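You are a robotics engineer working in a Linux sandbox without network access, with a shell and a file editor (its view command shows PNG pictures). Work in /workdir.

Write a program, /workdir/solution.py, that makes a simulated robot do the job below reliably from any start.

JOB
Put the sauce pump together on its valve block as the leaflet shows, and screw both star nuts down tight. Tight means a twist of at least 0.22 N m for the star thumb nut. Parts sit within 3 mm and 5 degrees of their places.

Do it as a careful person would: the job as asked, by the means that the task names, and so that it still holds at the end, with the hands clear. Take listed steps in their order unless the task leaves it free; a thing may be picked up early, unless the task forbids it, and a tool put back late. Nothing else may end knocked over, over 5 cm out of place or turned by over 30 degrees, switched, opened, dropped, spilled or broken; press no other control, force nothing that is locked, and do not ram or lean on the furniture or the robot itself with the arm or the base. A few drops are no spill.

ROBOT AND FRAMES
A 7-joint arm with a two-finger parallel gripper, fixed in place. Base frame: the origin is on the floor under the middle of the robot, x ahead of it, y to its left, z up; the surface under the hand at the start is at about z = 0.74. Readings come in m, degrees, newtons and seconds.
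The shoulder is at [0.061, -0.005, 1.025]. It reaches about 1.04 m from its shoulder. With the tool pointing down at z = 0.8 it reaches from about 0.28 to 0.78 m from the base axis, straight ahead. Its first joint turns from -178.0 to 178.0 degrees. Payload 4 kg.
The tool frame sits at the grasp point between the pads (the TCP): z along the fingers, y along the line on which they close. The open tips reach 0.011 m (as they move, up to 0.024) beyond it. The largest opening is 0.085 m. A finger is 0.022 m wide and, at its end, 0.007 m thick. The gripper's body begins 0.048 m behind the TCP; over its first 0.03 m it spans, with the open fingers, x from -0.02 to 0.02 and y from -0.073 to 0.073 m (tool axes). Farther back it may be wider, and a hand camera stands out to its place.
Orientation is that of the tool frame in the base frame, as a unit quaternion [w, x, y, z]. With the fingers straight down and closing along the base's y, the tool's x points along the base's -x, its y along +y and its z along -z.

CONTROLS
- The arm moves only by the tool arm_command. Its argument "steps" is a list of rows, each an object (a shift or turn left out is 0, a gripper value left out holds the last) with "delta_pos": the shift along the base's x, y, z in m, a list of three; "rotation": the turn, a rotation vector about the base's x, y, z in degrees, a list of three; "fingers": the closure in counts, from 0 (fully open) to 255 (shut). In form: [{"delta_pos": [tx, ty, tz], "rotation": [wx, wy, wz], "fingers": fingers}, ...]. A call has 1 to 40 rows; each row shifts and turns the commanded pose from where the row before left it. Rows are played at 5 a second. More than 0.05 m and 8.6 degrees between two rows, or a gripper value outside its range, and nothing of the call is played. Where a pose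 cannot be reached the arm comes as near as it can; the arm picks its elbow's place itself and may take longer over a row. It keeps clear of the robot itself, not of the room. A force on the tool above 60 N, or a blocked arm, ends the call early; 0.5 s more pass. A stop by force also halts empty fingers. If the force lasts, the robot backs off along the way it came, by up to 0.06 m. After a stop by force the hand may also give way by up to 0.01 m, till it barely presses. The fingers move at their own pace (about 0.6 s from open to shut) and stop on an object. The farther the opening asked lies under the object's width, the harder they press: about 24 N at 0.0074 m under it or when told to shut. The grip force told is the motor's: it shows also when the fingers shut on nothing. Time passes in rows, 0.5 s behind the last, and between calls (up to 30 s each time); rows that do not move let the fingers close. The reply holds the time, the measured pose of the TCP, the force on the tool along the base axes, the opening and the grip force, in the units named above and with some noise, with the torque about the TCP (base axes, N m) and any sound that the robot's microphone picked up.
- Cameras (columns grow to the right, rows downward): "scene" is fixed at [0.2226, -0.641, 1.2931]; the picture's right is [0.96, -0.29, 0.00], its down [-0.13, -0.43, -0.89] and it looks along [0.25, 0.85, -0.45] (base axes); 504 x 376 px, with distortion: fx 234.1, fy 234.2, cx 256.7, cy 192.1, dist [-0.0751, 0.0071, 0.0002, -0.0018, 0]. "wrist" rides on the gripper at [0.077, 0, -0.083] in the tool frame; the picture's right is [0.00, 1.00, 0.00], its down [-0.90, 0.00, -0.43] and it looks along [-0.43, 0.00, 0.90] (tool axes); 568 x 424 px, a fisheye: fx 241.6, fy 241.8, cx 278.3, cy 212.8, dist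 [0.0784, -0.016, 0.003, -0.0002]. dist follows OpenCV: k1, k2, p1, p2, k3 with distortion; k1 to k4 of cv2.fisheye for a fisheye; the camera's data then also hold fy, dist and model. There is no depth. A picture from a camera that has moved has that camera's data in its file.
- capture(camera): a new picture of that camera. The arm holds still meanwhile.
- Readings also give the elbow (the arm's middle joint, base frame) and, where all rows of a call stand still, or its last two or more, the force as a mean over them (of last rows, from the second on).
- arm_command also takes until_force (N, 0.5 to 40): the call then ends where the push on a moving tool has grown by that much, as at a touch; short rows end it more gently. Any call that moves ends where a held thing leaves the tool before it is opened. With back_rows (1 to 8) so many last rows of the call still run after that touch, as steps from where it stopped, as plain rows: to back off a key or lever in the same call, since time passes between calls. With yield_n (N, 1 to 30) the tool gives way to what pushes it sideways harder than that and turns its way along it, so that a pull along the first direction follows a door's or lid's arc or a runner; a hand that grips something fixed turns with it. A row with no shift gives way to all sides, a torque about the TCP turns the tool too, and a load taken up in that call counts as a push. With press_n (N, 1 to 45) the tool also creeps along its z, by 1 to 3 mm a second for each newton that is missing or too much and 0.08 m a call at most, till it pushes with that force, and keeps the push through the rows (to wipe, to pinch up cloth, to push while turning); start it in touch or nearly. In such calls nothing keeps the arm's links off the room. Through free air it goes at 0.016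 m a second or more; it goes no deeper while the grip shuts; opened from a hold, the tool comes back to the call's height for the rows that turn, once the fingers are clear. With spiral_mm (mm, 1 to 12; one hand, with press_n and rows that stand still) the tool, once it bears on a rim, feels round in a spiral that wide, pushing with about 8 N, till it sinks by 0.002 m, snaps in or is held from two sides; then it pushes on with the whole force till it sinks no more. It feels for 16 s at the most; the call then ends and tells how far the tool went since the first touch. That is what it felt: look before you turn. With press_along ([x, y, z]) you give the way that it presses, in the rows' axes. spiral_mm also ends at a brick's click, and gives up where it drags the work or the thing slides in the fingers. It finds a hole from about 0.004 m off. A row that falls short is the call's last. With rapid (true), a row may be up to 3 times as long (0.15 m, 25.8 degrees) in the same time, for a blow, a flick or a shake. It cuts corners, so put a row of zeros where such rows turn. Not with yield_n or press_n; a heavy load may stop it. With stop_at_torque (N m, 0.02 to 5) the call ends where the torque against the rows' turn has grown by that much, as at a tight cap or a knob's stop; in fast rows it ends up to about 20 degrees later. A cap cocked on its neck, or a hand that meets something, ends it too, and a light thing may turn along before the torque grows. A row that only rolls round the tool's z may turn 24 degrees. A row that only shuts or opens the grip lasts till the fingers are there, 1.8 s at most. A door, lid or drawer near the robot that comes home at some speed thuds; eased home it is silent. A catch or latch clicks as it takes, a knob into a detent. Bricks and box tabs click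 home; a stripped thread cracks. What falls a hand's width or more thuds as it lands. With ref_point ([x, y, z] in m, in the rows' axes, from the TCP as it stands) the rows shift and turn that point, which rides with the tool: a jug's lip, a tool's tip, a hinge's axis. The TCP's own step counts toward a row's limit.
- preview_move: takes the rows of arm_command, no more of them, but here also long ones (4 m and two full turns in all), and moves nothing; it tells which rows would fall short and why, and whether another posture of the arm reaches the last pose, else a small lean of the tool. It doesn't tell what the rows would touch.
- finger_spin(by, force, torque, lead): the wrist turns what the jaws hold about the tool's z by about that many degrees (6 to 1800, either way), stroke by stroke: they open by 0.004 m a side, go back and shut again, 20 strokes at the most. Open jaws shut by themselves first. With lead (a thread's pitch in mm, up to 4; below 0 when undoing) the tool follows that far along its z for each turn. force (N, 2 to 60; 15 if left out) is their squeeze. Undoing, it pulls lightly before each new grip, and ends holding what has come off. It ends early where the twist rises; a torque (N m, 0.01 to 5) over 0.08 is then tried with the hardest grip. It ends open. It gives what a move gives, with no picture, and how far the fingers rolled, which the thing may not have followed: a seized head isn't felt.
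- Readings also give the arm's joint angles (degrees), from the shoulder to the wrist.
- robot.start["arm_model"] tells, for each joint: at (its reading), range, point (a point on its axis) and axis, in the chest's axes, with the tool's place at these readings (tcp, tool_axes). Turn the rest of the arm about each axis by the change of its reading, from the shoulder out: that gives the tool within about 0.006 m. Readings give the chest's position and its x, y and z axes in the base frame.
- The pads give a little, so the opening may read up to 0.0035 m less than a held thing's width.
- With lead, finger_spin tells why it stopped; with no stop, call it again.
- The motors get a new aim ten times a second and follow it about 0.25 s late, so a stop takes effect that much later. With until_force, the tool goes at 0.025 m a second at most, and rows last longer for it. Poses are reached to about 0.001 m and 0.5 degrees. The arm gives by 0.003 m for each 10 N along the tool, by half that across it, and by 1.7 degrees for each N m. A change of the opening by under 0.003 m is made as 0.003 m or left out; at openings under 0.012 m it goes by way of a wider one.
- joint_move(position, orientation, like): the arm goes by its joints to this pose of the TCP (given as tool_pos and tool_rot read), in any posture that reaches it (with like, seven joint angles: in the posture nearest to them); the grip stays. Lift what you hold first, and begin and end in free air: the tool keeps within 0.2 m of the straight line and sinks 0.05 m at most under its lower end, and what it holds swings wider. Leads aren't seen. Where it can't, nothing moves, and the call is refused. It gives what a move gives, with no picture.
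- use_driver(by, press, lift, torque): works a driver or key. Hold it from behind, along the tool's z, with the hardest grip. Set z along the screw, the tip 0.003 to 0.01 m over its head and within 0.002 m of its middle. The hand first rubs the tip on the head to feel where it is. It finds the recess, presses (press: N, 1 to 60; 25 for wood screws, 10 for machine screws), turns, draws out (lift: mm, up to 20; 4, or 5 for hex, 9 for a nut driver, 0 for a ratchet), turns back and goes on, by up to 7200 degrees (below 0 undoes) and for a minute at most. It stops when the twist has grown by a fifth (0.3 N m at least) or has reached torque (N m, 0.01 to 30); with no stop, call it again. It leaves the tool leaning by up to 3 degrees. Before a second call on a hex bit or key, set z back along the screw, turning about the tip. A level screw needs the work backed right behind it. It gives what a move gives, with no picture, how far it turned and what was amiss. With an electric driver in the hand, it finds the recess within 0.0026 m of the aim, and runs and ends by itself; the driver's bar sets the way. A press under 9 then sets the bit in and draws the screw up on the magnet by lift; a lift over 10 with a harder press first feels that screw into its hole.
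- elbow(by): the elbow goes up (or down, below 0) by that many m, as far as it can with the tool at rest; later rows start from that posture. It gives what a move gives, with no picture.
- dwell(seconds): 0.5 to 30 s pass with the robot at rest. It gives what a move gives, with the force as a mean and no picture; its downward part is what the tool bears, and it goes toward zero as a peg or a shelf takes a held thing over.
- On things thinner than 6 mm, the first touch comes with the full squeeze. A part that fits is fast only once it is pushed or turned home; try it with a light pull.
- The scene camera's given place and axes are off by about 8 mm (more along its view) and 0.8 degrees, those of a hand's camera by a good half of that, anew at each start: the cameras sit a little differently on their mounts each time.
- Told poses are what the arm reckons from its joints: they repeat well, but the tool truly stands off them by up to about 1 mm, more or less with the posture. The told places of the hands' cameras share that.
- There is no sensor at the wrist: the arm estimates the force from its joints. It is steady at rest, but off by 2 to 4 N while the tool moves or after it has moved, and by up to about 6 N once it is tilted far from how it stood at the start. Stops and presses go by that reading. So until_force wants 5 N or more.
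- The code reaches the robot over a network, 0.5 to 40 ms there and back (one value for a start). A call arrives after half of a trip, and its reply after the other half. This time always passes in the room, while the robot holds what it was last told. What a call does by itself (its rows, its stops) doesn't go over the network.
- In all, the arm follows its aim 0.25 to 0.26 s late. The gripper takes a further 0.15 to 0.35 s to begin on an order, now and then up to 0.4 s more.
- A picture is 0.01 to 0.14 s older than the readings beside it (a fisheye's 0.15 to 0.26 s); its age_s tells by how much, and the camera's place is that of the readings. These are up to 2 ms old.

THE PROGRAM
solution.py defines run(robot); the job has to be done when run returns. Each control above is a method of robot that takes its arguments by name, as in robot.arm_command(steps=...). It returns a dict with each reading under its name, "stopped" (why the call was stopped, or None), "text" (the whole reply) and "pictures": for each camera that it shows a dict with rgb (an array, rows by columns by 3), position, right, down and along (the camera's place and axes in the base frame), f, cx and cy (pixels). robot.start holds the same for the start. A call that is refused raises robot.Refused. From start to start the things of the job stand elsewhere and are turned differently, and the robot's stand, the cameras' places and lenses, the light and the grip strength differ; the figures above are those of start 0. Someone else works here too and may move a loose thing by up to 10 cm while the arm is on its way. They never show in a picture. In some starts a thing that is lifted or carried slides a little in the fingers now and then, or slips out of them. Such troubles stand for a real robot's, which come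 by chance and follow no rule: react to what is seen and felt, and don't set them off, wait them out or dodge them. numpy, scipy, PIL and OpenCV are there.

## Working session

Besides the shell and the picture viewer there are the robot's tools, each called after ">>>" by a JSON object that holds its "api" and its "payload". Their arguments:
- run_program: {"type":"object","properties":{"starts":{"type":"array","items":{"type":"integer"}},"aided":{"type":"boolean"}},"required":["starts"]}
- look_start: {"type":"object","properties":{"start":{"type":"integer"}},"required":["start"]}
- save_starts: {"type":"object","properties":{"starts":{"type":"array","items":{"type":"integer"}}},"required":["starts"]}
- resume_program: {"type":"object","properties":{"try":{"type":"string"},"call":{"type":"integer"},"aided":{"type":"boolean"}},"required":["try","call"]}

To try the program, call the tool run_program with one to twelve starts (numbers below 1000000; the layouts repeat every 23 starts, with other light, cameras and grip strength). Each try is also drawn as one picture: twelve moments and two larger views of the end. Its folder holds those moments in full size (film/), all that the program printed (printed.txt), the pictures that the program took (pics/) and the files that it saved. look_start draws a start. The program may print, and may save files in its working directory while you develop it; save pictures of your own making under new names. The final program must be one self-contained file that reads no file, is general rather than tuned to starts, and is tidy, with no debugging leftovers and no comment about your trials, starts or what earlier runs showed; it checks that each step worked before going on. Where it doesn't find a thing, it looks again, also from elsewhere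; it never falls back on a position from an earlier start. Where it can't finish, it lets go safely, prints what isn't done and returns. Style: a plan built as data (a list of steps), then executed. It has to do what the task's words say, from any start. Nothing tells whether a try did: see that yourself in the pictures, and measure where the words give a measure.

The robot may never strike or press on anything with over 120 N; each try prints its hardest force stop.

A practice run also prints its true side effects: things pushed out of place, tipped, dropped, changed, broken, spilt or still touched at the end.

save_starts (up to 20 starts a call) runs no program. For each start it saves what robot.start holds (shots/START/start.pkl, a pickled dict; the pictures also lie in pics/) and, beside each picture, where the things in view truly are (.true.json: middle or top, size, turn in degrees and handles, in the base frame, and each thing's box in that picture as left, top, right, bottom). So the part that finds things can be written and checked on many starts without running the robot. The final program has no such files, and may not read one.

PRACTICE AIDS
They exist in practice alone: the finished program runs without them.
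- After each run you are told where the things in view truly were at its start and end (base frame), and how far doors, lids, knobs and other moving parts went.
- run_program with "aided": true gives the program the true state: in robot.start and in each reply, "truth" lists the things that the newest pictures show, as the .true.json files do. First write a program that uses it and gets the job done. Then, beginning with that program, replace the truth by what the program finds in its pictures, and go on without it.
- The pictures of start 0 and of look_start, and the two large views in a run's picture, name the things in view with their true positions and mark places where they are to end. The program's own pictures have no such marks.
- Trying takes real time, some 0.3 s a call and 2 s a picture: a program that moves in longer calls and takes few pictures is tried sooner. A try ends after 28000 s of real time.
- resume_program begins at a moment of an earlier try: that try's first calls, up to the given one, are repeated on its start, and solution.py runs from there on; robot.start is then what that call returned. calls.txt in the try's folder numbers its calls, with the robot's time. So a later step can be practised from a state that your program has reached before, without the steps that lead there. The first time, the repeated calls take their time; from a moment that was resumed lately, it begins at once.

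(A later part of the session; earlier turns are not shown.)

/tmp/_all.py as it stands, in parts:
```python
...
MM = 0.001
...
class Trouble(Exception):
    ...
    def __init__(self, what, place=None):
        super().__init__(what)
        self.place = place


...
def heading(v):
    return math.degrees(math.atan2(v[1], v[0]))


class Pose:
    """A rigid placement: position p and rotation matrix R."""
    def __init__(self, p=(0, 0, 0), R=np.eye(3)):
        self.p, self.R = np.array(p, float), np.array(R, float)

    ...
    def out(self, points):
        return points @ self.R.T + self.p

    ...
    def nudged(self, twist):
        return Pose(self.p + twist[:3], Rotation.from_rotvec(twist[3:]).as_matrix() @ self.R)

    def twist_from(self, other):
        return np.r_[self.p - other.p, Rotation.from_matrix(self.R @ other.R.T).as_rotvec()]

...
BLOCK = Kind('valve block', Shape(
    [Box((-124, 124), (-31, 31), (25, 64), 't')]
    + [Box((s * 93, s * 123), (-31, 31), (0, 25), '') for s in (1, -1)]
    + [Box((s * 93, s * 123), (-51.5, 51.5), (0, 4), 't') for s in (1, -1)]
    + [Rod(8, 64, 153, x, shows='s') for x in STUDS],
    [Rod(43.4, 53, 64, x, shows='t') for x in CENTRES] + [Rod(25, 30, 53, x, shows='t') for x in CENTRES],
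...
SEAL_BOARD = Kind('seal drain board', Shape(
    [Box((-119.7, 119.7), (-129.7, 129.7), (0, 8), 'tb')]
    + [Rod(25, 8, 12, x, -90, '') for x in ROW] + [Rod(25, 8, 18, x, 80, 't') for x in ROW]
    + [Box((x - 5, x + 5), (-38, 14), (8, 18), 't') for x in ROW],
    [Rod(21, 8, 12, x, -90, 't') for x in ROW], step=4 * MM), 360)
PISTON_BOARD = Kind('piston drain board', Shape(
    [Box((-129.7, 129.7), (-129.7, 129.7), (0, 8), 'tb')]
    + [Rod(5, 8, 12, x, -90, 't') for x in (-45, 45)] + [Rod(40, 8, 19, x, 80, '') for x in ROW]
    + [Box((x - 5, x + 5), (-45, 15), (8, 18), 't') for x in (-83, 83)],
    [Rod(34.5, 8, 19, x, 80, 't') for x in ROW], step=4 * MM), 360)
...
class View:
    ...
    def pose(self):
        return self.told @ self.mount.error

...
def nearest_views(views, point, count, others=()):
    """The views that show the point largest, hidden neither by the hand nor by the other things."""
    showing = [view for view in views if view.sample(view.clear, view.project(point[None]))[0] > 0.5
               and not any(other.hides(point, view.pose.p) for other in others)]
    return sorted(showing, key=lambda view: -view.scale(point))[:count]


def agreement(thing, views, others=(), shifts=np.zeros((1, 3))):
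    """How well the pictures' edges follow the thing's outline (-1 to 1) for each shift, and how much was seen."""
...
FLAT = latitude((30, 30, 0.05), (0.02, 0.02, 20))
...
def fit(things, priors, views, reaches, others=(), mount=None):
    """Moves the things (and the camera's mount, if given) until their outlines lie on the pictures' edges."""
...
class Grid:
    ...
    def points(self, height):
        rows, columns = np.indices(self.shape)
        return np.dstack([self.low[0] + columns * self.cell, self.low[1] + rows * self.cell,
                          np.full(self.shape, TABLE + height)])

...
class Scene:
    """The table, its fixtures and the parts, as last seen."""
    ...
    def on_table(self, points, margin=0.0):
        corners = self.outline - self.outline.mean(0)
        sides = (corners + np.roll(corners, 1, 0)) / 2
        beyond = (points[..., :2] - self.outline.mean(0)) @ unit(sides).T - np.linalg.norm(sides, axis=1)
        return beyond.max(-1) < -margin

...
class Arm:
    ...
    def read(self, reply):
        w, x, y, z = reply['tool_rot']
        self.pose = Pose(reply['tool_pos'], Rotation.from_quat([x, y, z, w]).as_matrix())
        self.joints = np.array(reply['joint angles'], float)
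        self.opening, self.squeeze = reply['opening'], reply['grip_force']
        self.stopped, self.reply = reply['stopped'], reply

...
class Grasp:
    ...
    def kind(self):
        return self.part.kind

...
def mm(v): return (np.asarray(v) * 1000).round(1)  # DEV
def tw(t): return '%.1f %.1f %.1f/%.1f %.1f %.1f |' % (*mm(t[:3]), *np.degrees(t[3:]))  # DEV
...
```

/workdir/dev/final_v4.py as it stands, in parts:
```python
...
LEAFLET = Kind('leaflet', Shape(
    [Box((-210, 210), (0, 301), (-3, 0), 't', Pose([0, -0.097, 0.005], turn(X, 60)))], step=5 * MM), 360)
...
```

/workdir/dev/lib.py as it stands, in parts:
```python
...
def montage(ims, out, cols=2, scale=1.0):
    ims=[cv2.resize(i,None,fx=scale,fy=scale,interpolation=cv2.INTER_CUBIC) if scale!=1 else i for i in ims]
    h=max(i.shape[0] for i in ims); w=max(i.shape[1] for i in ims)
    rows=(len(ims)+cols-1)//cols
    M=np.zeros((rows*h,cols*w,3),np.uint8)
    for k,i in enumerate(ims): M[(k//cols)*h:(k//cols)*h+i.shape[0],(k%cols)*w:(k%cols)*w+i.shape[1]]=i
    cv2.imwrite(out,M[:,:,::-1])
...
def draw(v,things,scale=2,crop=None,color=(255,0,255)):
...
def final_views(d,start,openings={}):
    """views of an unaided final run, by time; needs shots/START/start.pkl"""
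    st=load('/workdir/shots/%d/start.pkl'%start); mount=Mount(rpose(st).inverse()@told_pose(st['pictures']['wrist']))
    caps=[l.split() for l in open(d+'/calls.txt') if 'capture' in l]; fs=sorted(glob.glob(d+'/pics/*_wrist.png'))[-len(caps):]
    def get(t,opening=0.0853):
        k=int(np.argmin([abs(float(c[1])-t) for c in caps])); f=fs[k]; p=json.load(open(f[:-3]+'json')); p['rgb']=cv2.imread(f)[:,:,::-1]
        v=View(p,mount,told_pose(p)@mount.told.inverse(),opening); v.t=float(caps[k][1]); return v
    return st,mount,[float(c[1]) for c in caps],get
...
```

View /workdir/runs/063_start151/film.png

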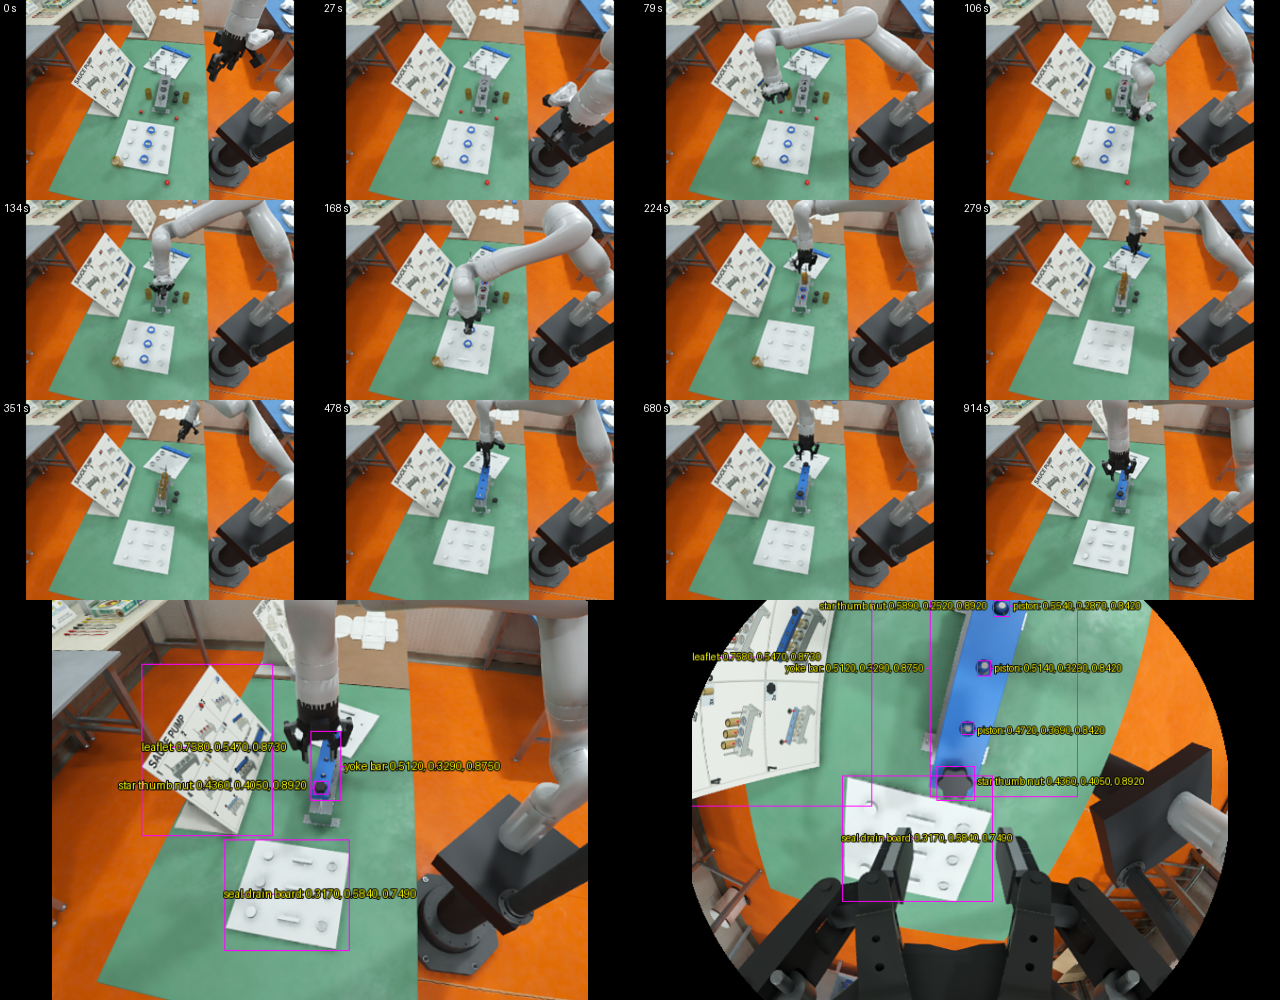

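View /workdir/runs/063_start147/film.png

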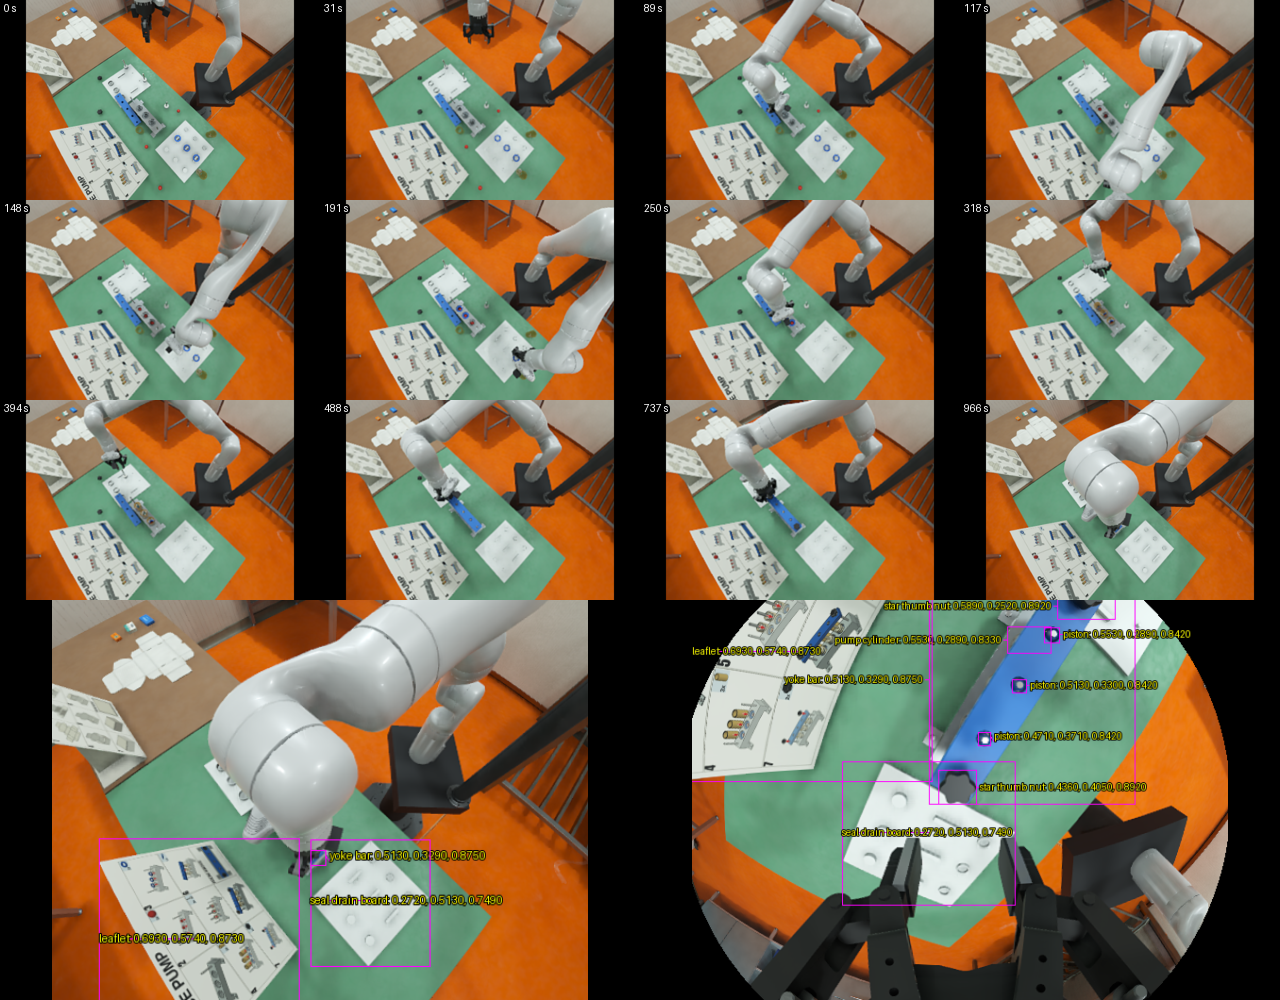

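>>> {"api": "run_program", "payload": {"starts": [154,155,156,157,158]}}

```text
start 154: the program ran to its end; ended at 943 s after 376 calls; force stops 0; side effects: none; picture: runs/064_start154/film.png
truly, at the start (base frame, m): valve ball middle [0.605, 0.402, 0.751], turned -31.0 degrees; seal ring middle [0.39, 0.596, 0.76], turned 93.0 degrees; pump cylinder middle [0.452, 0.693, 0.759], turned -178.0 degrees; piston middle [0.429, -0.026, 0.792], turned 41.0 degrees; valve ball middle [0.584, 0.271, 0.751], turned 70.0 degrees; seal ring middle [0.394, 0.521, 0.76], turned 93.0 degrees; pump cylinder middle [0.305, 0.324, 0.775], turned 164.0 degrees; piston middle [0.715, -0.187, 0.784], turned -46.0 degrees; valve ball middle [0.419, 0.274, 0.751], turned 54.0 degrees; seal ring middle [0.398, 0.446, 0.76], turned 93.0 degrees; pump cylinder middle [0.285, 0.553, 0.783], turned -18.0 degrees; piston middle [0.649, 0.092, 0.784], turned -116.0 degrees; yoke bar middle [0.351, 0.153, 0.751], turned -88.0 degrees; star thumb nut middle [0.634, -0.113, 0.75], turned 167.0 degrees; star thumb nut middle [0.278, -0.088, 0.75], turned -98.0 degrees; piston drain board middle [0.455, -0.08, 0.75], turned -90.0 degrees
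truly, at the end (base frame, m): pump cylinder middle [0.495, 0.277, 0.833], turned -105.0 degrees; piston middle [0.495, 0.22, 0.842], turned 86.0 degrees; pump cylinder middle [0.494, 0.22, 0.833], turned 133.0 degrees; piston middle [0.495, 0.277, 0.843], turned -1.0 degrees; pump cylinder middle [0.494, 0.162, 0.833], turned -62.0 degrees; piston middle [0.495, 0.162, 0.842], turned -100.0 degrees; yoke bar middle [0.495, 0.22, 0.875], turned -90.0 degrees; star thumb nut middle [0.495, 0.112, 0.892], turned 116.0 degrees; star thumb nut middle [0.495, 0.328, 0.892], turned -51.0 degrees; seal drain board middle [0.406, 0.522, 0.749], turned -87.0 degrees; leaflet middle [0.792, 0.182, 0.873], turned -89.0 degrees
The pump is put together and both nuts are tight.

start 155: the program ran to its end; ended at 953 s after 379 calls; force stops 0; side effects: none; picture: runs/064_start155/film.png
truly, at the start (base frame, m): valve ball middle [0.392, 0.534, 0.751], turned -170.0 degrees; seal ring middle [0.569, 0.459, 0.76], turned 87.0 degrees; pump cylinder middle [0.392, 0.39, 0.759], turned 87.0 degrees; piston middle [0.6, -0.088, 0.792], turned -119.0 degrees; valve ball middle [0.674, 0.581, 0.751], turned -37.0 degrees; seal ring middle [0.565, 0.385, 0.76], turned 87.0 degrees; pump cylinder middle [0.498, 0.617, 0.775], turned -145.0 degrees; piston middle [0.439, -0.024, 0.784], turned 170.0 degrees; valve ball middle [0.381, 0.055, 0.751], turned 132.0 degrees; seal ring middle [0.562, 0.31, 0.76], turned 87.0 degrees; pump cylinder middle [0.391, 0.478, 0.775], turned -59.0 degrees; piston middle [0.655, -0.034, 0.784], turned 90.0 degrees; yoke bar middle [0.603, -0.303, 0.765], turned -82.0 degrees; star thumb nut middle [0.441, -0.128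, 0.75], turned -164.0 degrees; star thumb nut middle [0.496, 0.068, 0.75], turned 52.0 degrees
truly, at the end (base frame, m): pump cylinder middle [0.595, 0.178, 0.833], turned 122.0 degrees; piston middle [0.596, 0.062, 0.842], turned -99.0 degrees; pump cylinder middle [0.595, 0.12, 0.833], turned -144.0 degrees; piston middle [0.595, 0.12, 0.842], turned -175.0 degrees; pump cylinder middle [0.595, 0.062, 0.833], turned -84.0 degrees; piston middle [0.595, 0.178, 0.843], turned 104.0 degrees; yoke bar middle [0.595, 0.12, 0.875], turned -90.0 degrees; star thumb nut middle [0.595, 0.228, 0.892], turned -80.0 degrees; star thumb nut middle [0.595, 0.012, 0.892], turned -36.0 degrees; seal drain board middle [0.577, 0.384, 0.749], turned -93.0 degrees; leaflet middle [0.881, 0.236, 0.873], turned -84.0 degrees
find the block and the parts: the valve block was not found
The pump is put together and both nuts are tight.

start 156: the program ran to its end; ended at 1005 s after 430 calls; force stops 0; side effects: none; picture: runs/064_start156/film.png
truly, at the start (base frame, m): valve ball middle [0.321, 0.282, 0.751], turned -121.0 degrees; seal ring middle [0.493, 0.445, 0.76], turned 90.0 degrees; pump cylinder middle [0.459, 0.139, 0.775], turned 52.0 degrees; piston middle [0.472, 0.032, 0.784], turned -89.0 degrees; valve ball middle [0.315, 0.12, 0.751], turned -66.0 degrees; seal ring middle [0.493, 0.37, 0.76], turned 90.0 degrees; pump cylinder middle [0.557, 0.328, 0.783], turned -139.0 degrees; piston middle [0.553, -0.406, 0.784], turned -6.0 degrees; valve ball middle [0.315, 0.398, 0.751], turned 70.0 degrees; seal ring middle [0.493, 0.295, 0.76], turned 90.0 degrees; pump cylinder middle [0.524, 0.529, 0.775], turned -80.0 degrees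; piston middle [0.405, -0.408, 0.784], turned -100.0 degrees; yoke bar middle [0.49, -0.23, 0.765], turned -90.0 degrees; star thumb nut middle [0.327, -0.075, 0.75], turned -157.0 degrees; star thumb nut middle [0.318, -0.161, 0.75], turned -126.0 degrees
truly, at the end (base frame, m): pump cylinder middle [0.545, 0.07, 0.833], turned 36.0 degrees; piston middle [0.544, 0.128, 0.842], turned -89.0 degrees; pump cylinder middle [0.545, 0.013, 0.833], turned -170.0 degrees; piston middle [0.545, 0.013, 0.842], turned 30.0 degrees; pump cylinder middle [0.545, 0.128, 0.833], turned -89.0 degrees; piston middle [0.545, 0.07, 0.842], turned -40.0 degrees; yoke bar middle [0.545, 0.07, 0.875], turned -90.0 degrees; star thumb nut middle [0.545, 0.178, 0.892], turned 168.0 degrees; star thumb nut middle [0.545, -0.038, 0.892], turned 176.0 degrees; leaflet middle [0.813, 0.181, 0.873], turned -81.0 degrees; seal drain board middle [0.505, 0.37, 0.749], turned -90.0 degrees
fit the pump cylinder at 58 mm along the block: the pump cylinder left the fingers
fit the piston at -58 mm along the block: the piston left the fingers
fit the star thumb nut at 108 mm along the block: the star thumb nut left the fingers
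The pump is put together and both nuts are tight.

start 157: the program ran to its end; ended at 902 s after 349 calls; force stops 0; side effects: none; picture: runs/064_start157/film.png
truly, at the start (base frame, m): seal ring middle [0.503, 0.626, 0.76], turned 79.0 degrees; pump cylinder middle [0.302, 0.327, 0.775], turned -131.0 degrees; piston middle [0.425, -0.273, 0.784], turned -13.0 degrees; pump cylinder middle [0.287, 0.454, 0.775], turned -144.0 degrees; piston middle [0.358, -0.075, 0.792], turned 86.0 degrees; valve ball middle [0.553, 0.517, 0.759], turned 134.0 degrees; seal ring middle [0.476, 0.478, 0.76], turned 79.0 degrees; pump cylinder middle [0.388, 0.311, 0.775], turned 120.0 degrees; piston middle [0.59, 0.104, 0.784], turned 148.0 degrees; yoke bar middle [0.377, 0.035, 0.76], turned 166.0 degrees; star thumb nut middle [0.344, 0.249, 0.75], turned -167.0 degrees; star thumb nut middle [0.341, -0.178, 0.758], turned -88.0 degrees
truly, at the end (base frame, m): pump cylinder middle [0.494, 0.279, 0.833], turned -162.0 degrees; piston middle [0.494, 0.221, 0.842], turned 47.0 degrees; pump cylinder middle [0.495, 0.163, 0.833], turned 171.0 degrees; piston middle [0.494, 0.279, 0.843], turned 133.0 degrees; pump cylinder middle [0.494, 0.221, 0.833], turned 105.0 degrees; piston middle [0.496, 0.163, 0.842], turned 163.0 degrees; yoke bar middle [0.495, 0.22, 0.875], turned 90.0 degrees; star thumb nut middle [0.495, 0.112, 0.892], turned 93.0 degrees; star thumb nut middle [0.495, 0.328, 0.892], turned 1.0 degrees; seal drain board middle [0.501, 0.55, 0.749], turned -101.0 degrees; leaflet middle [0.774, 0.136, 0.873], turned -93.0 degrees
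The pump is put together and both nuts are tight.

start 158: the program ran to its end; ended at 867 s after 355 calls; force stops 0; side effects: none; picture: runs/064_start158/film.png
truly, at the start (base frame, m): valve ball middle [0.408, 0.441, 0.751], turned -125.0 degrees; seal ring middle [0.543, 0.545, 0.76], turned 90.0 degrees; pump cylinder middle [0.438, 0.245, 0.775], turned -147.0 degrees; piston middle [0.452, 0.101, 0.784], turned 171.0 degrees; valve ball middle [0.759, 0.606, 0.751], turned -38.0 degrees; seal ring middle [0.543, 0.47, 0.76], turned 90.0 degrees; pump cylinder middle [0.703, 0.206, 0.775], turned -27.0 degrees; piston middle [0.494, 0.153, 0.784], turned -82.0 degrees; valve ball middle [0.798, 0.541, 0.751], turned -142.0 degrees; seal ring middle [0.543, 0.395, 0.76], turned 90.0 degrees; pump cylinder middle [0.754, 0.295, 0.775], turned 35.0 degrees; piston middle [0.372, -0.077, 0.784], turned -128.0 degrees; yoke bar middle [0.73, -0.049, 0.747], turned -84.0 degrees; star thumb nut middle [0.73, -0.29, 0.75], turned 26.0 degrees; star thumb nut middle [0.389, 0.053, 0.75], turned -94.0 degrees; piston drain board middle [0.555, -0.13, 0.75], turned -90.0 degrees
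truly, at the end (base frame, m): pump cylinder middle [0.596, 0.171, 0.833], turned -163.0 degrees; piston middle [0.596, 0.171, 0.843], turned 170.0 degrees; pump cylinder middle [0.595, 0.113, 0.833], turned -14.0 degrees; piston middle [0.595, 0.113, 0.842], turned -97.0 degrees; pump cylinder middle [0.595, 0.229, 0.833], turned 65.0 degrees; piston middle [0.595, 0.229, 0.843], turned -84.0 degrees; yoke bar middle [0.595, 0.17, 0.875], turned -90.0 degrees; star thumb nut middle [0.595, 0.278, 0.892], turned 127.0 degrees; star thumb nut middle [0.595, 0.062, 0.892], turned -171.0 degrees; seal drain board middle [0.555, 0.47, 0.749], turned -90.0 degrees; leaflet middle [0.911, 0.052, 0.873], turned -91.0 degrees
The pump is put together and both nuts are tight.
```

>>> {"api": "run_program", "payload": {"starts": [159,160,161,162]}}

```text
start 159: the program ran to its end; ended at 998 s after 402 calls; force stops 0; side effects: none; picture: runs/065_start159/film.png
truly, at the start (base frame, m): valve ball middle [0.459, 0.032, 0.751], turned -125.0 degrees; seal ring middle [0.52, 0.319, 0.76], turned 86.0 degrees; pump cylinder middle [0.571, 0.452, 0.775], turned 102.0 degrees; piston middle [0.67, -0.05, 0.784], turned 99.0 degrees; valve ball middle [0.786, 0.182, 0.751], turned 68.0 degrees; seal ring middle [0.515, 0.244, 0.76], turned 86.0 degrees; pump cylinder middle [0.688, 0.439, 0.775], turned -167.0 degrees; piston middle [0.528, -0.408, 0.792], turned 52.0 degrees; valve ball middle [0.412, 0.274, 0.759], turned 118.0 degrees; seal ring middle [0.51, 0.169, 0.76], turned 86.0 degrees; pump cylinder middle [0.389, 0.044, 0.775], turned -112.0 degrees; piston middle [0.542, -0.071, 0.784], turned -176.0 degrees; yoke bar middle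 [0.622, -0.409, 0.763], turned 84.0 degrees; star thumb nut middle [0.486, -0.042, 0.75], turned -54.0 degrees; star thumb nut middle [0.735, -0.496, 0.758], turned 33.0 degrees
truly, at the end (base frame, m): pump cylinder middle [0.595, -0.089, 0.833], turned 57.0 degrees; piston middle [0.595, -0.031, 0.842], turned 100.0 degrees; pump cylinder middle [0.595, 0.028, 0.833], turned 88.0 degrees; piston middle [0.595, -0.089, 0.842], turned 82.0 degrees; pump cylinder middle [0.595, -0.031, 0.833], turned -173.0 degrees; piston middle [0.595, 0.029, 0.843], turned -161.0 degrees; yoke bar middle [0.596, -0.03, 0.875], turned 90.0 degrees; star thumb nut middle [0.595, -0.138, 0.892], turned -135.0 degrees; star thumb nut middle [0.595, 0.078, 0.892], turned 123.0 degrees; seal drain board middle [0.527, 0.243, 0.749], turned -94.0 degrees; leaflet middle [0.91, -0.07, 0.873], turned -90.0 degrees
fit the piston at -58 mm along the block: the piston is no longer where it was
fit the piston at -58 mm along the block: the piston is no longer where it was
fit the yoke bar at 0 mm along the block: the yoke bar left the fingers
The pump is put together and both nuts are tight.

start 160: the program ran to its end; ended at 915 s after 359 calls; force stops 0; side effects: none; picture: runs/065_start160/film.png
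truly, at the start (base frame, m): valve ball middle [0.502, 0.356, 0.751], turned -135.0 degrees; seal ring middle [0.543, 0.645, 0.76], turned 90.0 degrees; pump cylinder middle [0.408, 0.373, 0.775], turned -64.0 degrees; piston middle [0.63, -0.197, 0.784], turned 179.0 degrees; valve ball middle [0.542, 0.423, 0.751], turned -2.0 degrees; seal ring middle [0.543, 0.57, 0.76], turned 90.0 degrees; pump cylinder middle [0.508, 0.749, 0.775], turned -60.0 degrees; piston middle [0.395, -0.043, 0.784], turned -45.0 degrees; valve ball middle [0.735, 0.595, 0.751], turned -117.0 degrees; seal ring middle [0.543, 0.495, 0.76], turned 90.0 degrees; pump cylinder middle [0.698, 0.192, 0.775], turned -14.0 degrees; piston middle [0.571, -0.028, 0.792], turned -110.0 degrees; yoke bar middle [0.486, 0.195, 0.752], turned -51.0 degrees; star thumb nut middle [0.526, -0.174, 0.755], turned -164.0 degrees; star thumb nut middle [0.488, -0.035, 0.758], turned -91.0 degrees; piston drain board middle [0.589, -0.01, 0.75], turned -84.0 degrees
truly, at the end (base frame, m): pump cylinder middle [0.595, 0.213, 0.833], turned -95.0 degrees; piston middle [0.595, 0.213, 0.842], turned -135.0 degrees; pump cylinder middle [0.594, 0.329, 0.833], turned -33.0 degrees; piston middle [0.594, 0.329, 0.842], turned 0.0 degrees; pump cylinder middle [0.595, 0.271, 0.833], turned 0.0 degrees; piston middle [0.594, 0.271, 0.842], turned -80.0 degrees; yoke bar middle [0.595, 0.271, 0.875], turned -90.0 degrees; star thumb nut middle [0.595, 0.378, 0.892], turned -146.0 degrees; star thumb nut middle [0.595, 0.162, 0.892], turned -152.0 degrees; seal drain board middle [0.556, 0.566, 0.749], turned -90.0 degrees; leaflet middle [0.908, 0.174, 0.873], turned -84.0 degrees
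The pump is put together and both nuts are tight.

start 161: the program ran to its end; ended at 861 s after 337 calls; force stops 0; side effects: none; picture: runs/065_start161/film.png
truly, at the start (base frame, m): valve ball middle [0.419, 0.414, 0.751], turned 83.0 degrees; seal ring middle [0.621, 0.507, 0.76], turned 87.0 degrees; pump cylinder middle [0.429, 0.256, 0.775], turned -104.0 degrees; piston middle [0.481, 0.0, 0.784], turned 176.0 degrees; valve ball middle [0.494, 0.343, 0.759], turned 117.0 degrees; seal ring middle [0.616, 0.432, 0.76], turned 87.0 degrees; pump cylinder middle [0.515, 0.204, 0.775], turned -122.0 degrees; piston middle [0.531, 0.077, 0.784], turned -159.0 degrees; valve ball middle [0.757, 0.164, 0.751], turned 42.0 degrees; seal ring middle [0.612, 0.357, 0.76], turned 87.0 degrees; pump cylinder middle [0.746, 0.242, 0.775], turned 21.0 degrees; piston middle [0.813, -0.115, 0.784], turned -96.0 degrees; yoke bar middle [0.527, -0.19, 0.765], turned -88.0 degrees; star thumb nut middle [0.729, -0.055, 0.75], turned 40.0 degrees; star thumb nut middle [0.431, -0.32, 0.758], turned -137.0 degrees
truly, at the end (base frame, m): pump cylinder middle [0.645, 0.12, 0.833], turned -148.0 degrees; piston middle [0.645, 0.121, 0.842], turned -170.0 degrees; pump cylinder middle [0.645, 0.062, 0.833], turned -152.0 degrees; piston middle [0.645, 0.061, 0.842], turned -159.0 degrees; pump cylinder middle [0.644, 0.179, 0.833], turned -40.0 degrees; piston middle [0.644, 0.179, 0.843], turned -66.0 degrees; yoke bar middle [0.646, 0.121, 0.875], turned -90.0 degrees; star thumb nut middle [0.645, 0.228, 0.892], turned 64.0 degrees; star thumb nut middle [0.645, 0.012, 0.892], turned -164.0 degrees; seal drain board middle [0.628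, 0.431, 0.749], turned -93.0 degrees; leaflet middle [0.965, 0.041, 0.873], turned -90.0 degrees
The pump is put together and both nuts are tight.

start 162: the program ran to its end; ended at 900 s after 349 calls; force stops 0; side effects: none; picture: runs/065_start162/film.png
truly, at the start (base frame, m): valve ball middle [0.393, 0.704, 0.751], turned -42.0 degrees; seal ring middle [0.211, 0.557, 0.76], turned 135.0 degrees; pump cylinder middle [0.329, 0.279, 0.775], turned -136.0 degrees; piston middle [0.472, 0.061, 0.784], turned -47.0 degrees; valve ball middle [0.162, 0.64, 0.751], turned -54.0 degrees; seal ring middle [0.264, 0.504, 0.76], turned 135.0 degrees; pump cylinder middle [0.261, 0.265, 0.775], turned 141.0 degrees; piston middle [0.44, 0.231, 0.784], turned -177.0 degrees; valve ball middle [0.083, 0.471, 0.751], turned -45.0 degrees; seal ring middle [0.317, 0.451, 0.76], turned 135.0 degrees; pump cylinder middle [0.436, 0.132, 0.775], turned 127.0 degrees; piston middle [0.825, 0.141, 0.792], turned 143.0 degrees; yoke bar middle [0.82, 0.002, 0.755], turned -170.0 degrees; star thumb nut middle [0.694, 0.207, 0.758], turned -124.0 degrees; star thumb nut middle [0.566, 0.007, 0.75], turned -13.0 degrees
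truly, at the end (base frame, m): piston middle [0.514, 0.328, 0.842], turned -17.0 degrees; piston middle [0.553, 0.287, 0.842], turned 166.0 degrees; piston middle [0.473, 0.369, 0.842], turned 172.0 degrees; yoke bar middle [0.513, 0.329, 0.875], turned -45.0 degrees; star thumb nut middle [0.436, 0.405, 0.892], turned -90.0 degrees; star thumb nut middle [0.589, 0.252, 0.892], turned -68.0 degrees; seal drain board middle [0.272, 0.513, 0.749], turned -45.0 degrees; leaflet middle [0.65, 0.594, 0.873], turned -33.0 degrees
The pump is put together and both nuts are tight.
```

>>> {"api": "save_starts", "payload": {"starts": [155]}}

```text
shots/155: start.pkl, pics/000_scene.true.json, pics/000_wrist.true.json
```

```bash
cd /workdir; grep capture runs/064_start155/calls.txt | head -26 | awk '{printf "%s ",$2}'
```

```text
0.0 7.1 9.4 11.7 14.1 16.3 18.6 25.7 27.8 29.9 32.0 34.1 39.8 51.0 53.3 55.5 57.9 60.1 62.4 69.5 71.7 73.8 75.8 84.5 87.9 91.2 
```

```bash
cd /workdir && cat > /tmp/t3.py <<'E'
exec(open('/workdir/dev/lib.py').read())
st,mount,T,get=final_views('runs/064_start155',155)
old=Scene.find_fixtures
import builtins
oa=agreement
def ff(self,views):
    try: old(self,views)
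    except Trouble as e: print('Trouble',e)
om=match_apart
def match_apart(kinds,views,grid,allowed):
    r=om(kinds,views,grid,allowed); print('  match',[(t.kind.name,mm(t.pose.p),round(heading(t.pose.R[:,0])),round(t.score,2)) for t in r]); LAST[:]=r; return r
LAST=[]
Scene.find_fixtures=ff
for a,b in ((0,12),(12,23)):
    V=[get(t) for t in T[a:b]]
    sc=Scene(V,mount)
    print([(t.kind.name,mm(t.pose.p),round(heading(t.pose.R[:,0])),round(agreement(t,V)[0][0],2)) for t in LAST],tw(mount.error.twist_from(Pose())))
    if a==0:
        vs=nearest_views(V,np.array([.595,.12,.8]),4); montage([draw(v,LAST,1) for v in vs],'view/a.png',2,1)
E
python3 /tmp/t3.py
```

```text
  match [('seal drain board', array([566., 392., 740.]), -93, np.float32(0.31)), ('piston drain board', array([ 630., -200.,  740.]), -84, np.float32(0.37))]
  match [('valve block', array([590., 124., 740.]), 90, np.float32(0.37)), ('seal drain board', array([570., 388., 740.]), -93, np.float32(0.39)), ('piston drain board', array([ 630., -204.,  740.]), -84, np.float32(0.44))]
Trouble the valve block was not found
[('valve block', array([589.9, 124.6, 740. ]), 91, np.float64(0.5)), ('seal drain board', array([570.4, 387. , 740. ]), -92, np.float64(0.5)), ('piston drain board', array([ 630.7, -205.7,  740. ]), -83, np.float64(0.56))] -3.3 0.1 1.3/-0.5 0.8 -0.9 |
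  match [('seal drain board', array([572. , 384.6, 740. ]), -93, np.float32(0.4)), ('piston drain board', array([ 628. , -207.4,  740. ]), -84, np.float32(0.45))]
  match [('valve block', array([596. , 120.6, 740. ]), 90, np.float32(0.52)), ('seal drain board', array([576. , 384.6, 740. ]), -93, np.float32(0.5)), ('piston drain board', array([ 632. , -211.4,  740. ]), -84, np.float32(0.56))]
[('valve block', array([594.3, 119.6, 740. ]), 90, np.float64(0.75)), ('seal drain board', array([576.8, 383.4, 740. ]), -93, np.float64(0.67)), ('piston drain board', array([ 631.5, -212.5,  740. ]), -83, np.float64(0.73))] 2.3 5.6 5.3/-0.7 0.3 -0.5 |
```

View /workdir/view/a.png

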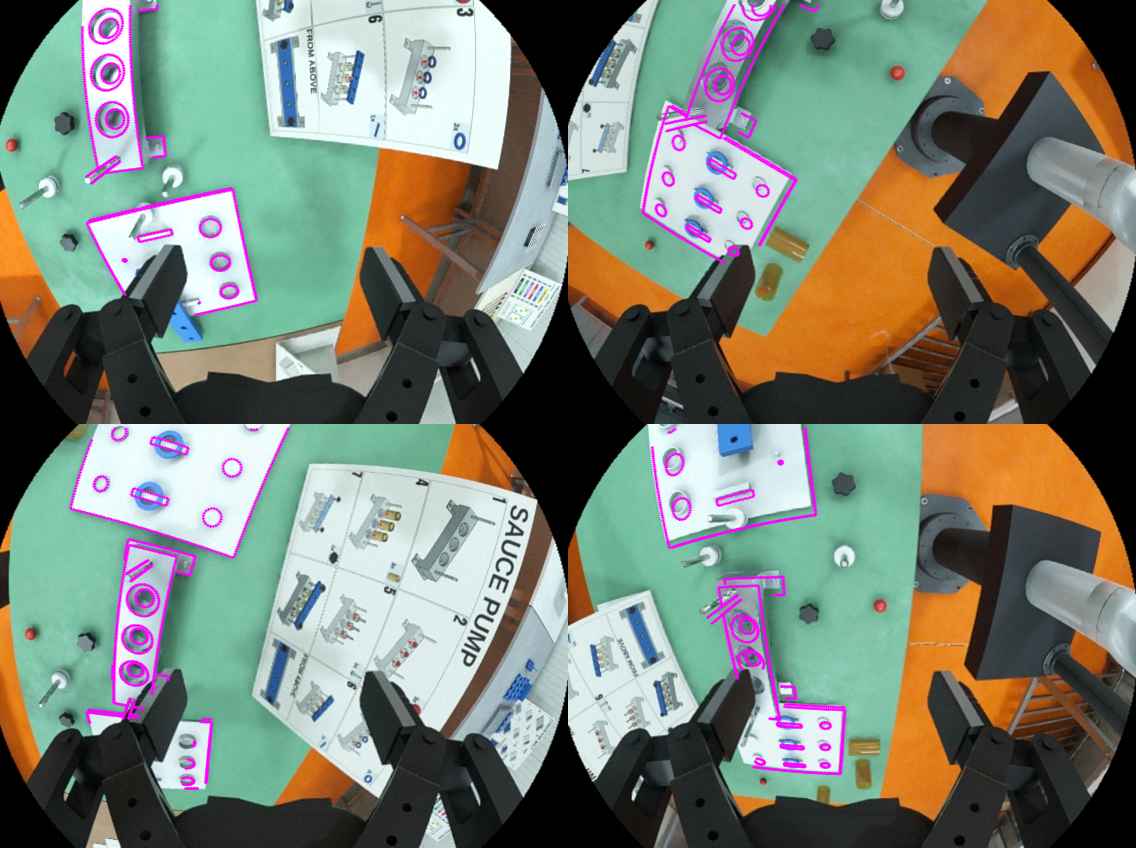

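>>> {"api": "save_starts", "payload": {"starts": [140,141,142,143,144,145,146,147,148,149,150,151,152,153,154,156,157,158,159,160]}}

```text
shots/140: start.pkl, pics/000_scene.true.json, pics/000_wrist.true.json
shots/141: start.pkl, pics/000_scene.true.json, pics/000_wrist.true.json
shots/142: start.pkl, pics/000_scene.true.json, pics/000_wrist.true.json
shots/143: start.pkl, pics/000_scene.true.json, pics/000_wrist.true.json
shots/144: start.pkl, pics/000_scene.true.json, pics/000_wrist.true.json
shots/145: start.pkl, pics/000_scene.true.json, pics/000_wrist.true.json
shots/146: start.pkl, pics/000_scene.true.json, pics/000_wrist.true.json
shots/147: start.pkl, pics/000_scene.true.json, pics/000_wrist.true.json
shots/148: start.pkl, pics/000_scene.true.json, pics/000_wrist.true.json
shots/149: start.pkl, pics/000_scene.true.json, pics/000_wrist.true.json
shots/150: start.pkl, pics/000_scene.true.json, pics/000_wrist.true.json
shots/151: start.pkl, pics/000_scene.true.json, pics/000_wrist.true.json
shots/152: start.pkl, pics/000_scene.true.json, pics/000_wrist.true.json
shots/153: start.pkl, pics/000_scene.true.json, pics/000_wrist.true.json
shots/154: start.pkl, pics/000_scene.true.json, pics/000_wrist.true.json
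shots/156: start.pkl, pics/000_scene.true.json, pics/000_wrist.true.json
shots/157: start.pkl, pics/000_scene.true.json, pics/000_wrist.true.json
shots/158: start.pkl, pics/000_scene.true.json, pics/000_wrist.true.json
shots/159: start.pkl, pics/000_scene.true.json, pics/000_wrist.true.json
shots/160: start.pkl, pics/000_scene.true.json, pics/000_wrist.true.json
```

>>> {"api": "save_starts", "payload": {"starts": [119,120,121,122,123,124,125,126,127,128,129,130,131,132,133,134,135,136,161,162]}}

```text
shots/119: start.pkl, pics/000_scene.true.json, pics/000_wrist.true.json
shots/120: start.pkl, pics/000_scene.true.json, pics/000_wrist.true.json
shots/121: start.pkl, pics/000_scene.true.json, pics/000_wrist.true.json
shots/122: start.pkl, pics/000_scene.true.json, pics/000_wrist.true.json
shots/123: start.pkl, pics/000_scene.true.json, pics/000_wrist.true.json
shots/124: start.pkl, pics/000_scene.true.json, pics/000_wrist.true.json
shots/125: start.pkl, pics/000_scene.true.json, pics/000_wrist.true.json
shots/126: start.pkl, pics/000_scene.true.json, pics/000_wrist.true.json
shots/127: start.pkl, pics/000_scene.true.json, pics/000_wrist.true.json
shots/128: start.pkl, pics/000_scene.true.json, pics/000_wrist.true.json
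shots/129: start.pkl, pics/000_scene.true.json, pics/000_wrist.true.json
shots/130: start.pkl, pics/000_scene.true.json, pics/000_wrist.true.json
shots/131: start.pkl, pics/000_scene.true.json, pics/000_wrist.true.json
shots/132: start.pkl, pics/000_scene.true.json, pics/000_wrist.true.json
shots/133: start.pkl, pics/000_scene.true.json, pics/000_wrist.true.json
shots/134: start.pkl, pics/000_scene.true.json, pics/000_wrist.true.json
shots/135: start.pkl, pics/000_scene.true.json, pics/000_wrist.true.json
shots/136: start.pkl, pics/000_scene.true.json, pics/000_wrist.true.json
shots/161: start.pkl, pics/000_scene.true.json, pics/000_wrist.true.json
shots/162: start.pkl, pics/000_scene.true.json, pics/000_wrist.true.json
```

```bash
cd /workdir; cat > dev/test_mount.py <<'E'
exec(open('/workdir/dev/lib.py').read())
import time
class Stop(Exception): pass
omf=match_from_above; om=match_apart; LAST=[]
def match_from_above(kind,*a):
    if kind is LEAFLET: raise Stop
    return omf(kind,*a)
def match_apart(*a):
    r=om(*a); LAST[:]=r; return r
for s in map(int,sys.argv[1:]):
    d=[d for d in sorted(glob.glob('/workdir/runs/*_start%d'%s)) if d.split('/')[-1][:3] in ('047','048','051','062','063','064','065')][0]
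    st,mount,T,get=final_views(d,s); V=[]
    for t in T:
        v=get(t)
        if V and v.tool.p[2]<0.97 or len(V)==12 and s==155: break
        V.append(v)
    t0=time.process_time()
    try: Scene(V,mount)
    except Stop: pass
    print(s,len(V),' '.join('%.2f'%agreement(t,V)[0][0] for t in LAST),mm(LAST[0].pose.p)[:2],tw(mount.error.twist_from(Pose())),'%.0fs'%(time.process_time()-t0),flush=True)
E
export OMP_NUM_THREADS=1; (python3 dev/test_mount.py $(seq 119 137) 161 162 > /tmp/m1.txt 2>&1 & python3 dev/test_mount.py $(seq 140 160) > /tmp/m2.txt 2>&1; wait); cat /tmp/m1.txt /tmp/m2.txt | sort -k3 -n | awk 'NR<=9 || NR%8==0'
```

```text
155 12 0.50 0.50 0.56 [589.9 124.6] -3.3 0.1 1.3/-0.5 0.8 -0.9 | 5s
124 12 0.74 0.67 0.67 [512.3 328.3] 1.8 1.6 -7.5/-0.1 -0.3 -0.4 | 6s
132 10 0.74 0.67 0.78 [595.8 119.9] -4.2 2.2 2.1/-0.2 -0.1 -0.2 | 4s
126 11 0.75 0.69 0.74 [595.4 119.1] 2.7 -1.3 9.9/-0.0 0.3 0.4 | 5s
137 9 0.75 0.66 0.81 [593.9 270.3] 0.1 8.4 -2.0/-0.5 0.2 0.3 | 4s
160 9 0.75 0.64 0.77 [594.8 269. ] -1.0 3.6 1.7/0.1 0.1 0.3 | 4s
161 10 0.75 0.68 0.73 [646.2 121. ] 1.8 2.6 -0.8/-0.3 0.3 -0.4 | 4s
121 10 0.76 0.71 0.77 [645.  119.8] 2.6 1.3 -13.6/0.3 0.5 0.0 | 4s
123 12 0.76 0.70 0.75 [545.3 169.4] 3.3 1.5 -9.7/-0.0 0.3 0.1 | 4s
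135 10 0.77 0.66 0.83 [595.1 170.1] -4.5 -7.8 2.6/-0.1 0.4 0.1 | 4s
143 11 0.78 0.71 0.70 [594.9  68.8] 4.7 2.3 3.7/-0.3 -0.2 -0.4 | 5s
129 12 0.79 0.73 0.81 [512.9 328.9] 0.9 7.4 3.4/-0.0 -0.2 -0.3 | 7s
122 11 0.81 0.69 0.79 [ 217.4 -494.7] -2.2 7.4 8.0/-0.4 -0.1 0.2 | 4s
```

```bash
cd /workdir && cat > /tmp/t4.py <<'E'
exec(open('/workdir/dev/lib.py').read())
import time
class Stop(Exception): pass
def ff(self,views): raise Stop
Scene.find_fixtures=ff
rng=np.random.default_rng(int(sys.argv[1]))
for s in map(int,sys.argv[1:]):
    d=[d for d in sorted(glob.glob('/workdir/runs/*_start%d'%s)) if d.split('/')[-1][:3] in ('047','048','051','062','063','064','065')][0]
    st,mount,T,get=final_views(d,s); V=[]
    for t in T:
        v=get(t)
        if V and v.tool.p[2]<0.97 or len(V)==12 and s==155: break
        V.append(v)
    sc=Scene.__new__(Scene)
    try: sc.__init__(V,mount)
    except Stop: pass
    inner=sc.on_table(sc.plan.points(0),0.06)
    for k in range(5):
        start=Pose().nudged(np.r_[rng.normal(0,4*MM,3),np.radians(rng.normal(0,0.45,3))]*(k>0)); out=[]
        mount.error=start
        for rnd in range(3):
            boards=match_apart((SEAL_BOARD,PISTON_BOARD),V,sc.plan,inner)
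            fit(boards,[FLAT]*2,V,(16,16,12,9,6,4),mount=mount)
            found=match_apart((BLOCK,SEAL_BOARD,PISTON_BOARD),V,sc.plan,inner)
            fit(found,[FLAT]*3,V,(6,4,3,2,2),found,mount)
            out.append(agreement(found[0],V)[0][0])
            if out[-1]>0.72: break
        print(s,k,np.round(out,2),end=' | ',flush=True)
    print()
E
export OMP_NUM_THREADS=1; (python3 /tmp/t4.py 155 124 137 121 135 122 > /tmp/m1.txt 2>&1 & python3 /tmp/t4.py 132 126 160 161 123 129 143 > /tmp/m2.txt 2>&1; wait); cat /tmp/m1.txt /tmp/m2.txt
```

```text
155 0 [0.5  0.75] | 155 1 [0.75] | 155 2 [0.29 0.34 0.4 ] | 155 3 [0.38 0.5  0.75] | 155 4 [0.75] | 
124 0 [0.74] | 124 1 [0.74] | 124 2 [0.74] | 124 3 [0.74] | 124 4 [0.74] | 
137 0 [0.75] | 137 1 [0.42 0.75] | 137 2 [0.54 0.75] | 137 3 [0.75] | 137 4 [0.39 0.39 0.39] | 
121 0 [0.76] | 121 1 [0.76] | 121 2 [0.76] | 121 3 [0.76] | 121 4 [0.76] | 
135 0 [0.77] | 135 1 [0.77] | 135 2 [0.51 0.77] | 135 3 [0.77] | 135 4 [0.77] | 
122 0 [0.81] | 122 1 [0.8] | 122 2 [0.81] | 122 3 [0.81] | 122 4 [0.39 0.37 0.37] | 
132 0 [0.74] | 132 1 [0.74] | 132 2 [0.74] | 132 3 [0.74] | 132 4 [0.74] | 
126 0 [0.75] | 126 1 [0.75] | 126 2 [0.75] | 126 3 [0.69 0.75] | 126 4 [0.75] | 
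160 0 [0.75] | 160 1 [0.74] | 160 2 [0.48 0.75] | 160 3 [0.75] | 160 4 [0.75] | 
161 0 [0.75] | 161 1 [0.75] | 161 2 [0.75] | 161 3 [0.75] | 161 4 [0.55 0.75] | 
123 0 [0.76] | 123 1 [0.76] | 123 2 [0.76] | 123 3 [0.76] | 123 4 [0.76] | 
129 0 [0.79] | 129 1 [0.79] | 129 2 [0.46 0.78] | 129 3 [0.78] | 129 4 [0.78] | 
143 0 [0.78] | 143 1 [0.78] | 143 2 [0.36 0.35 0.38] | 143 3 [0.78] | 143 4 [0.78] | 
```

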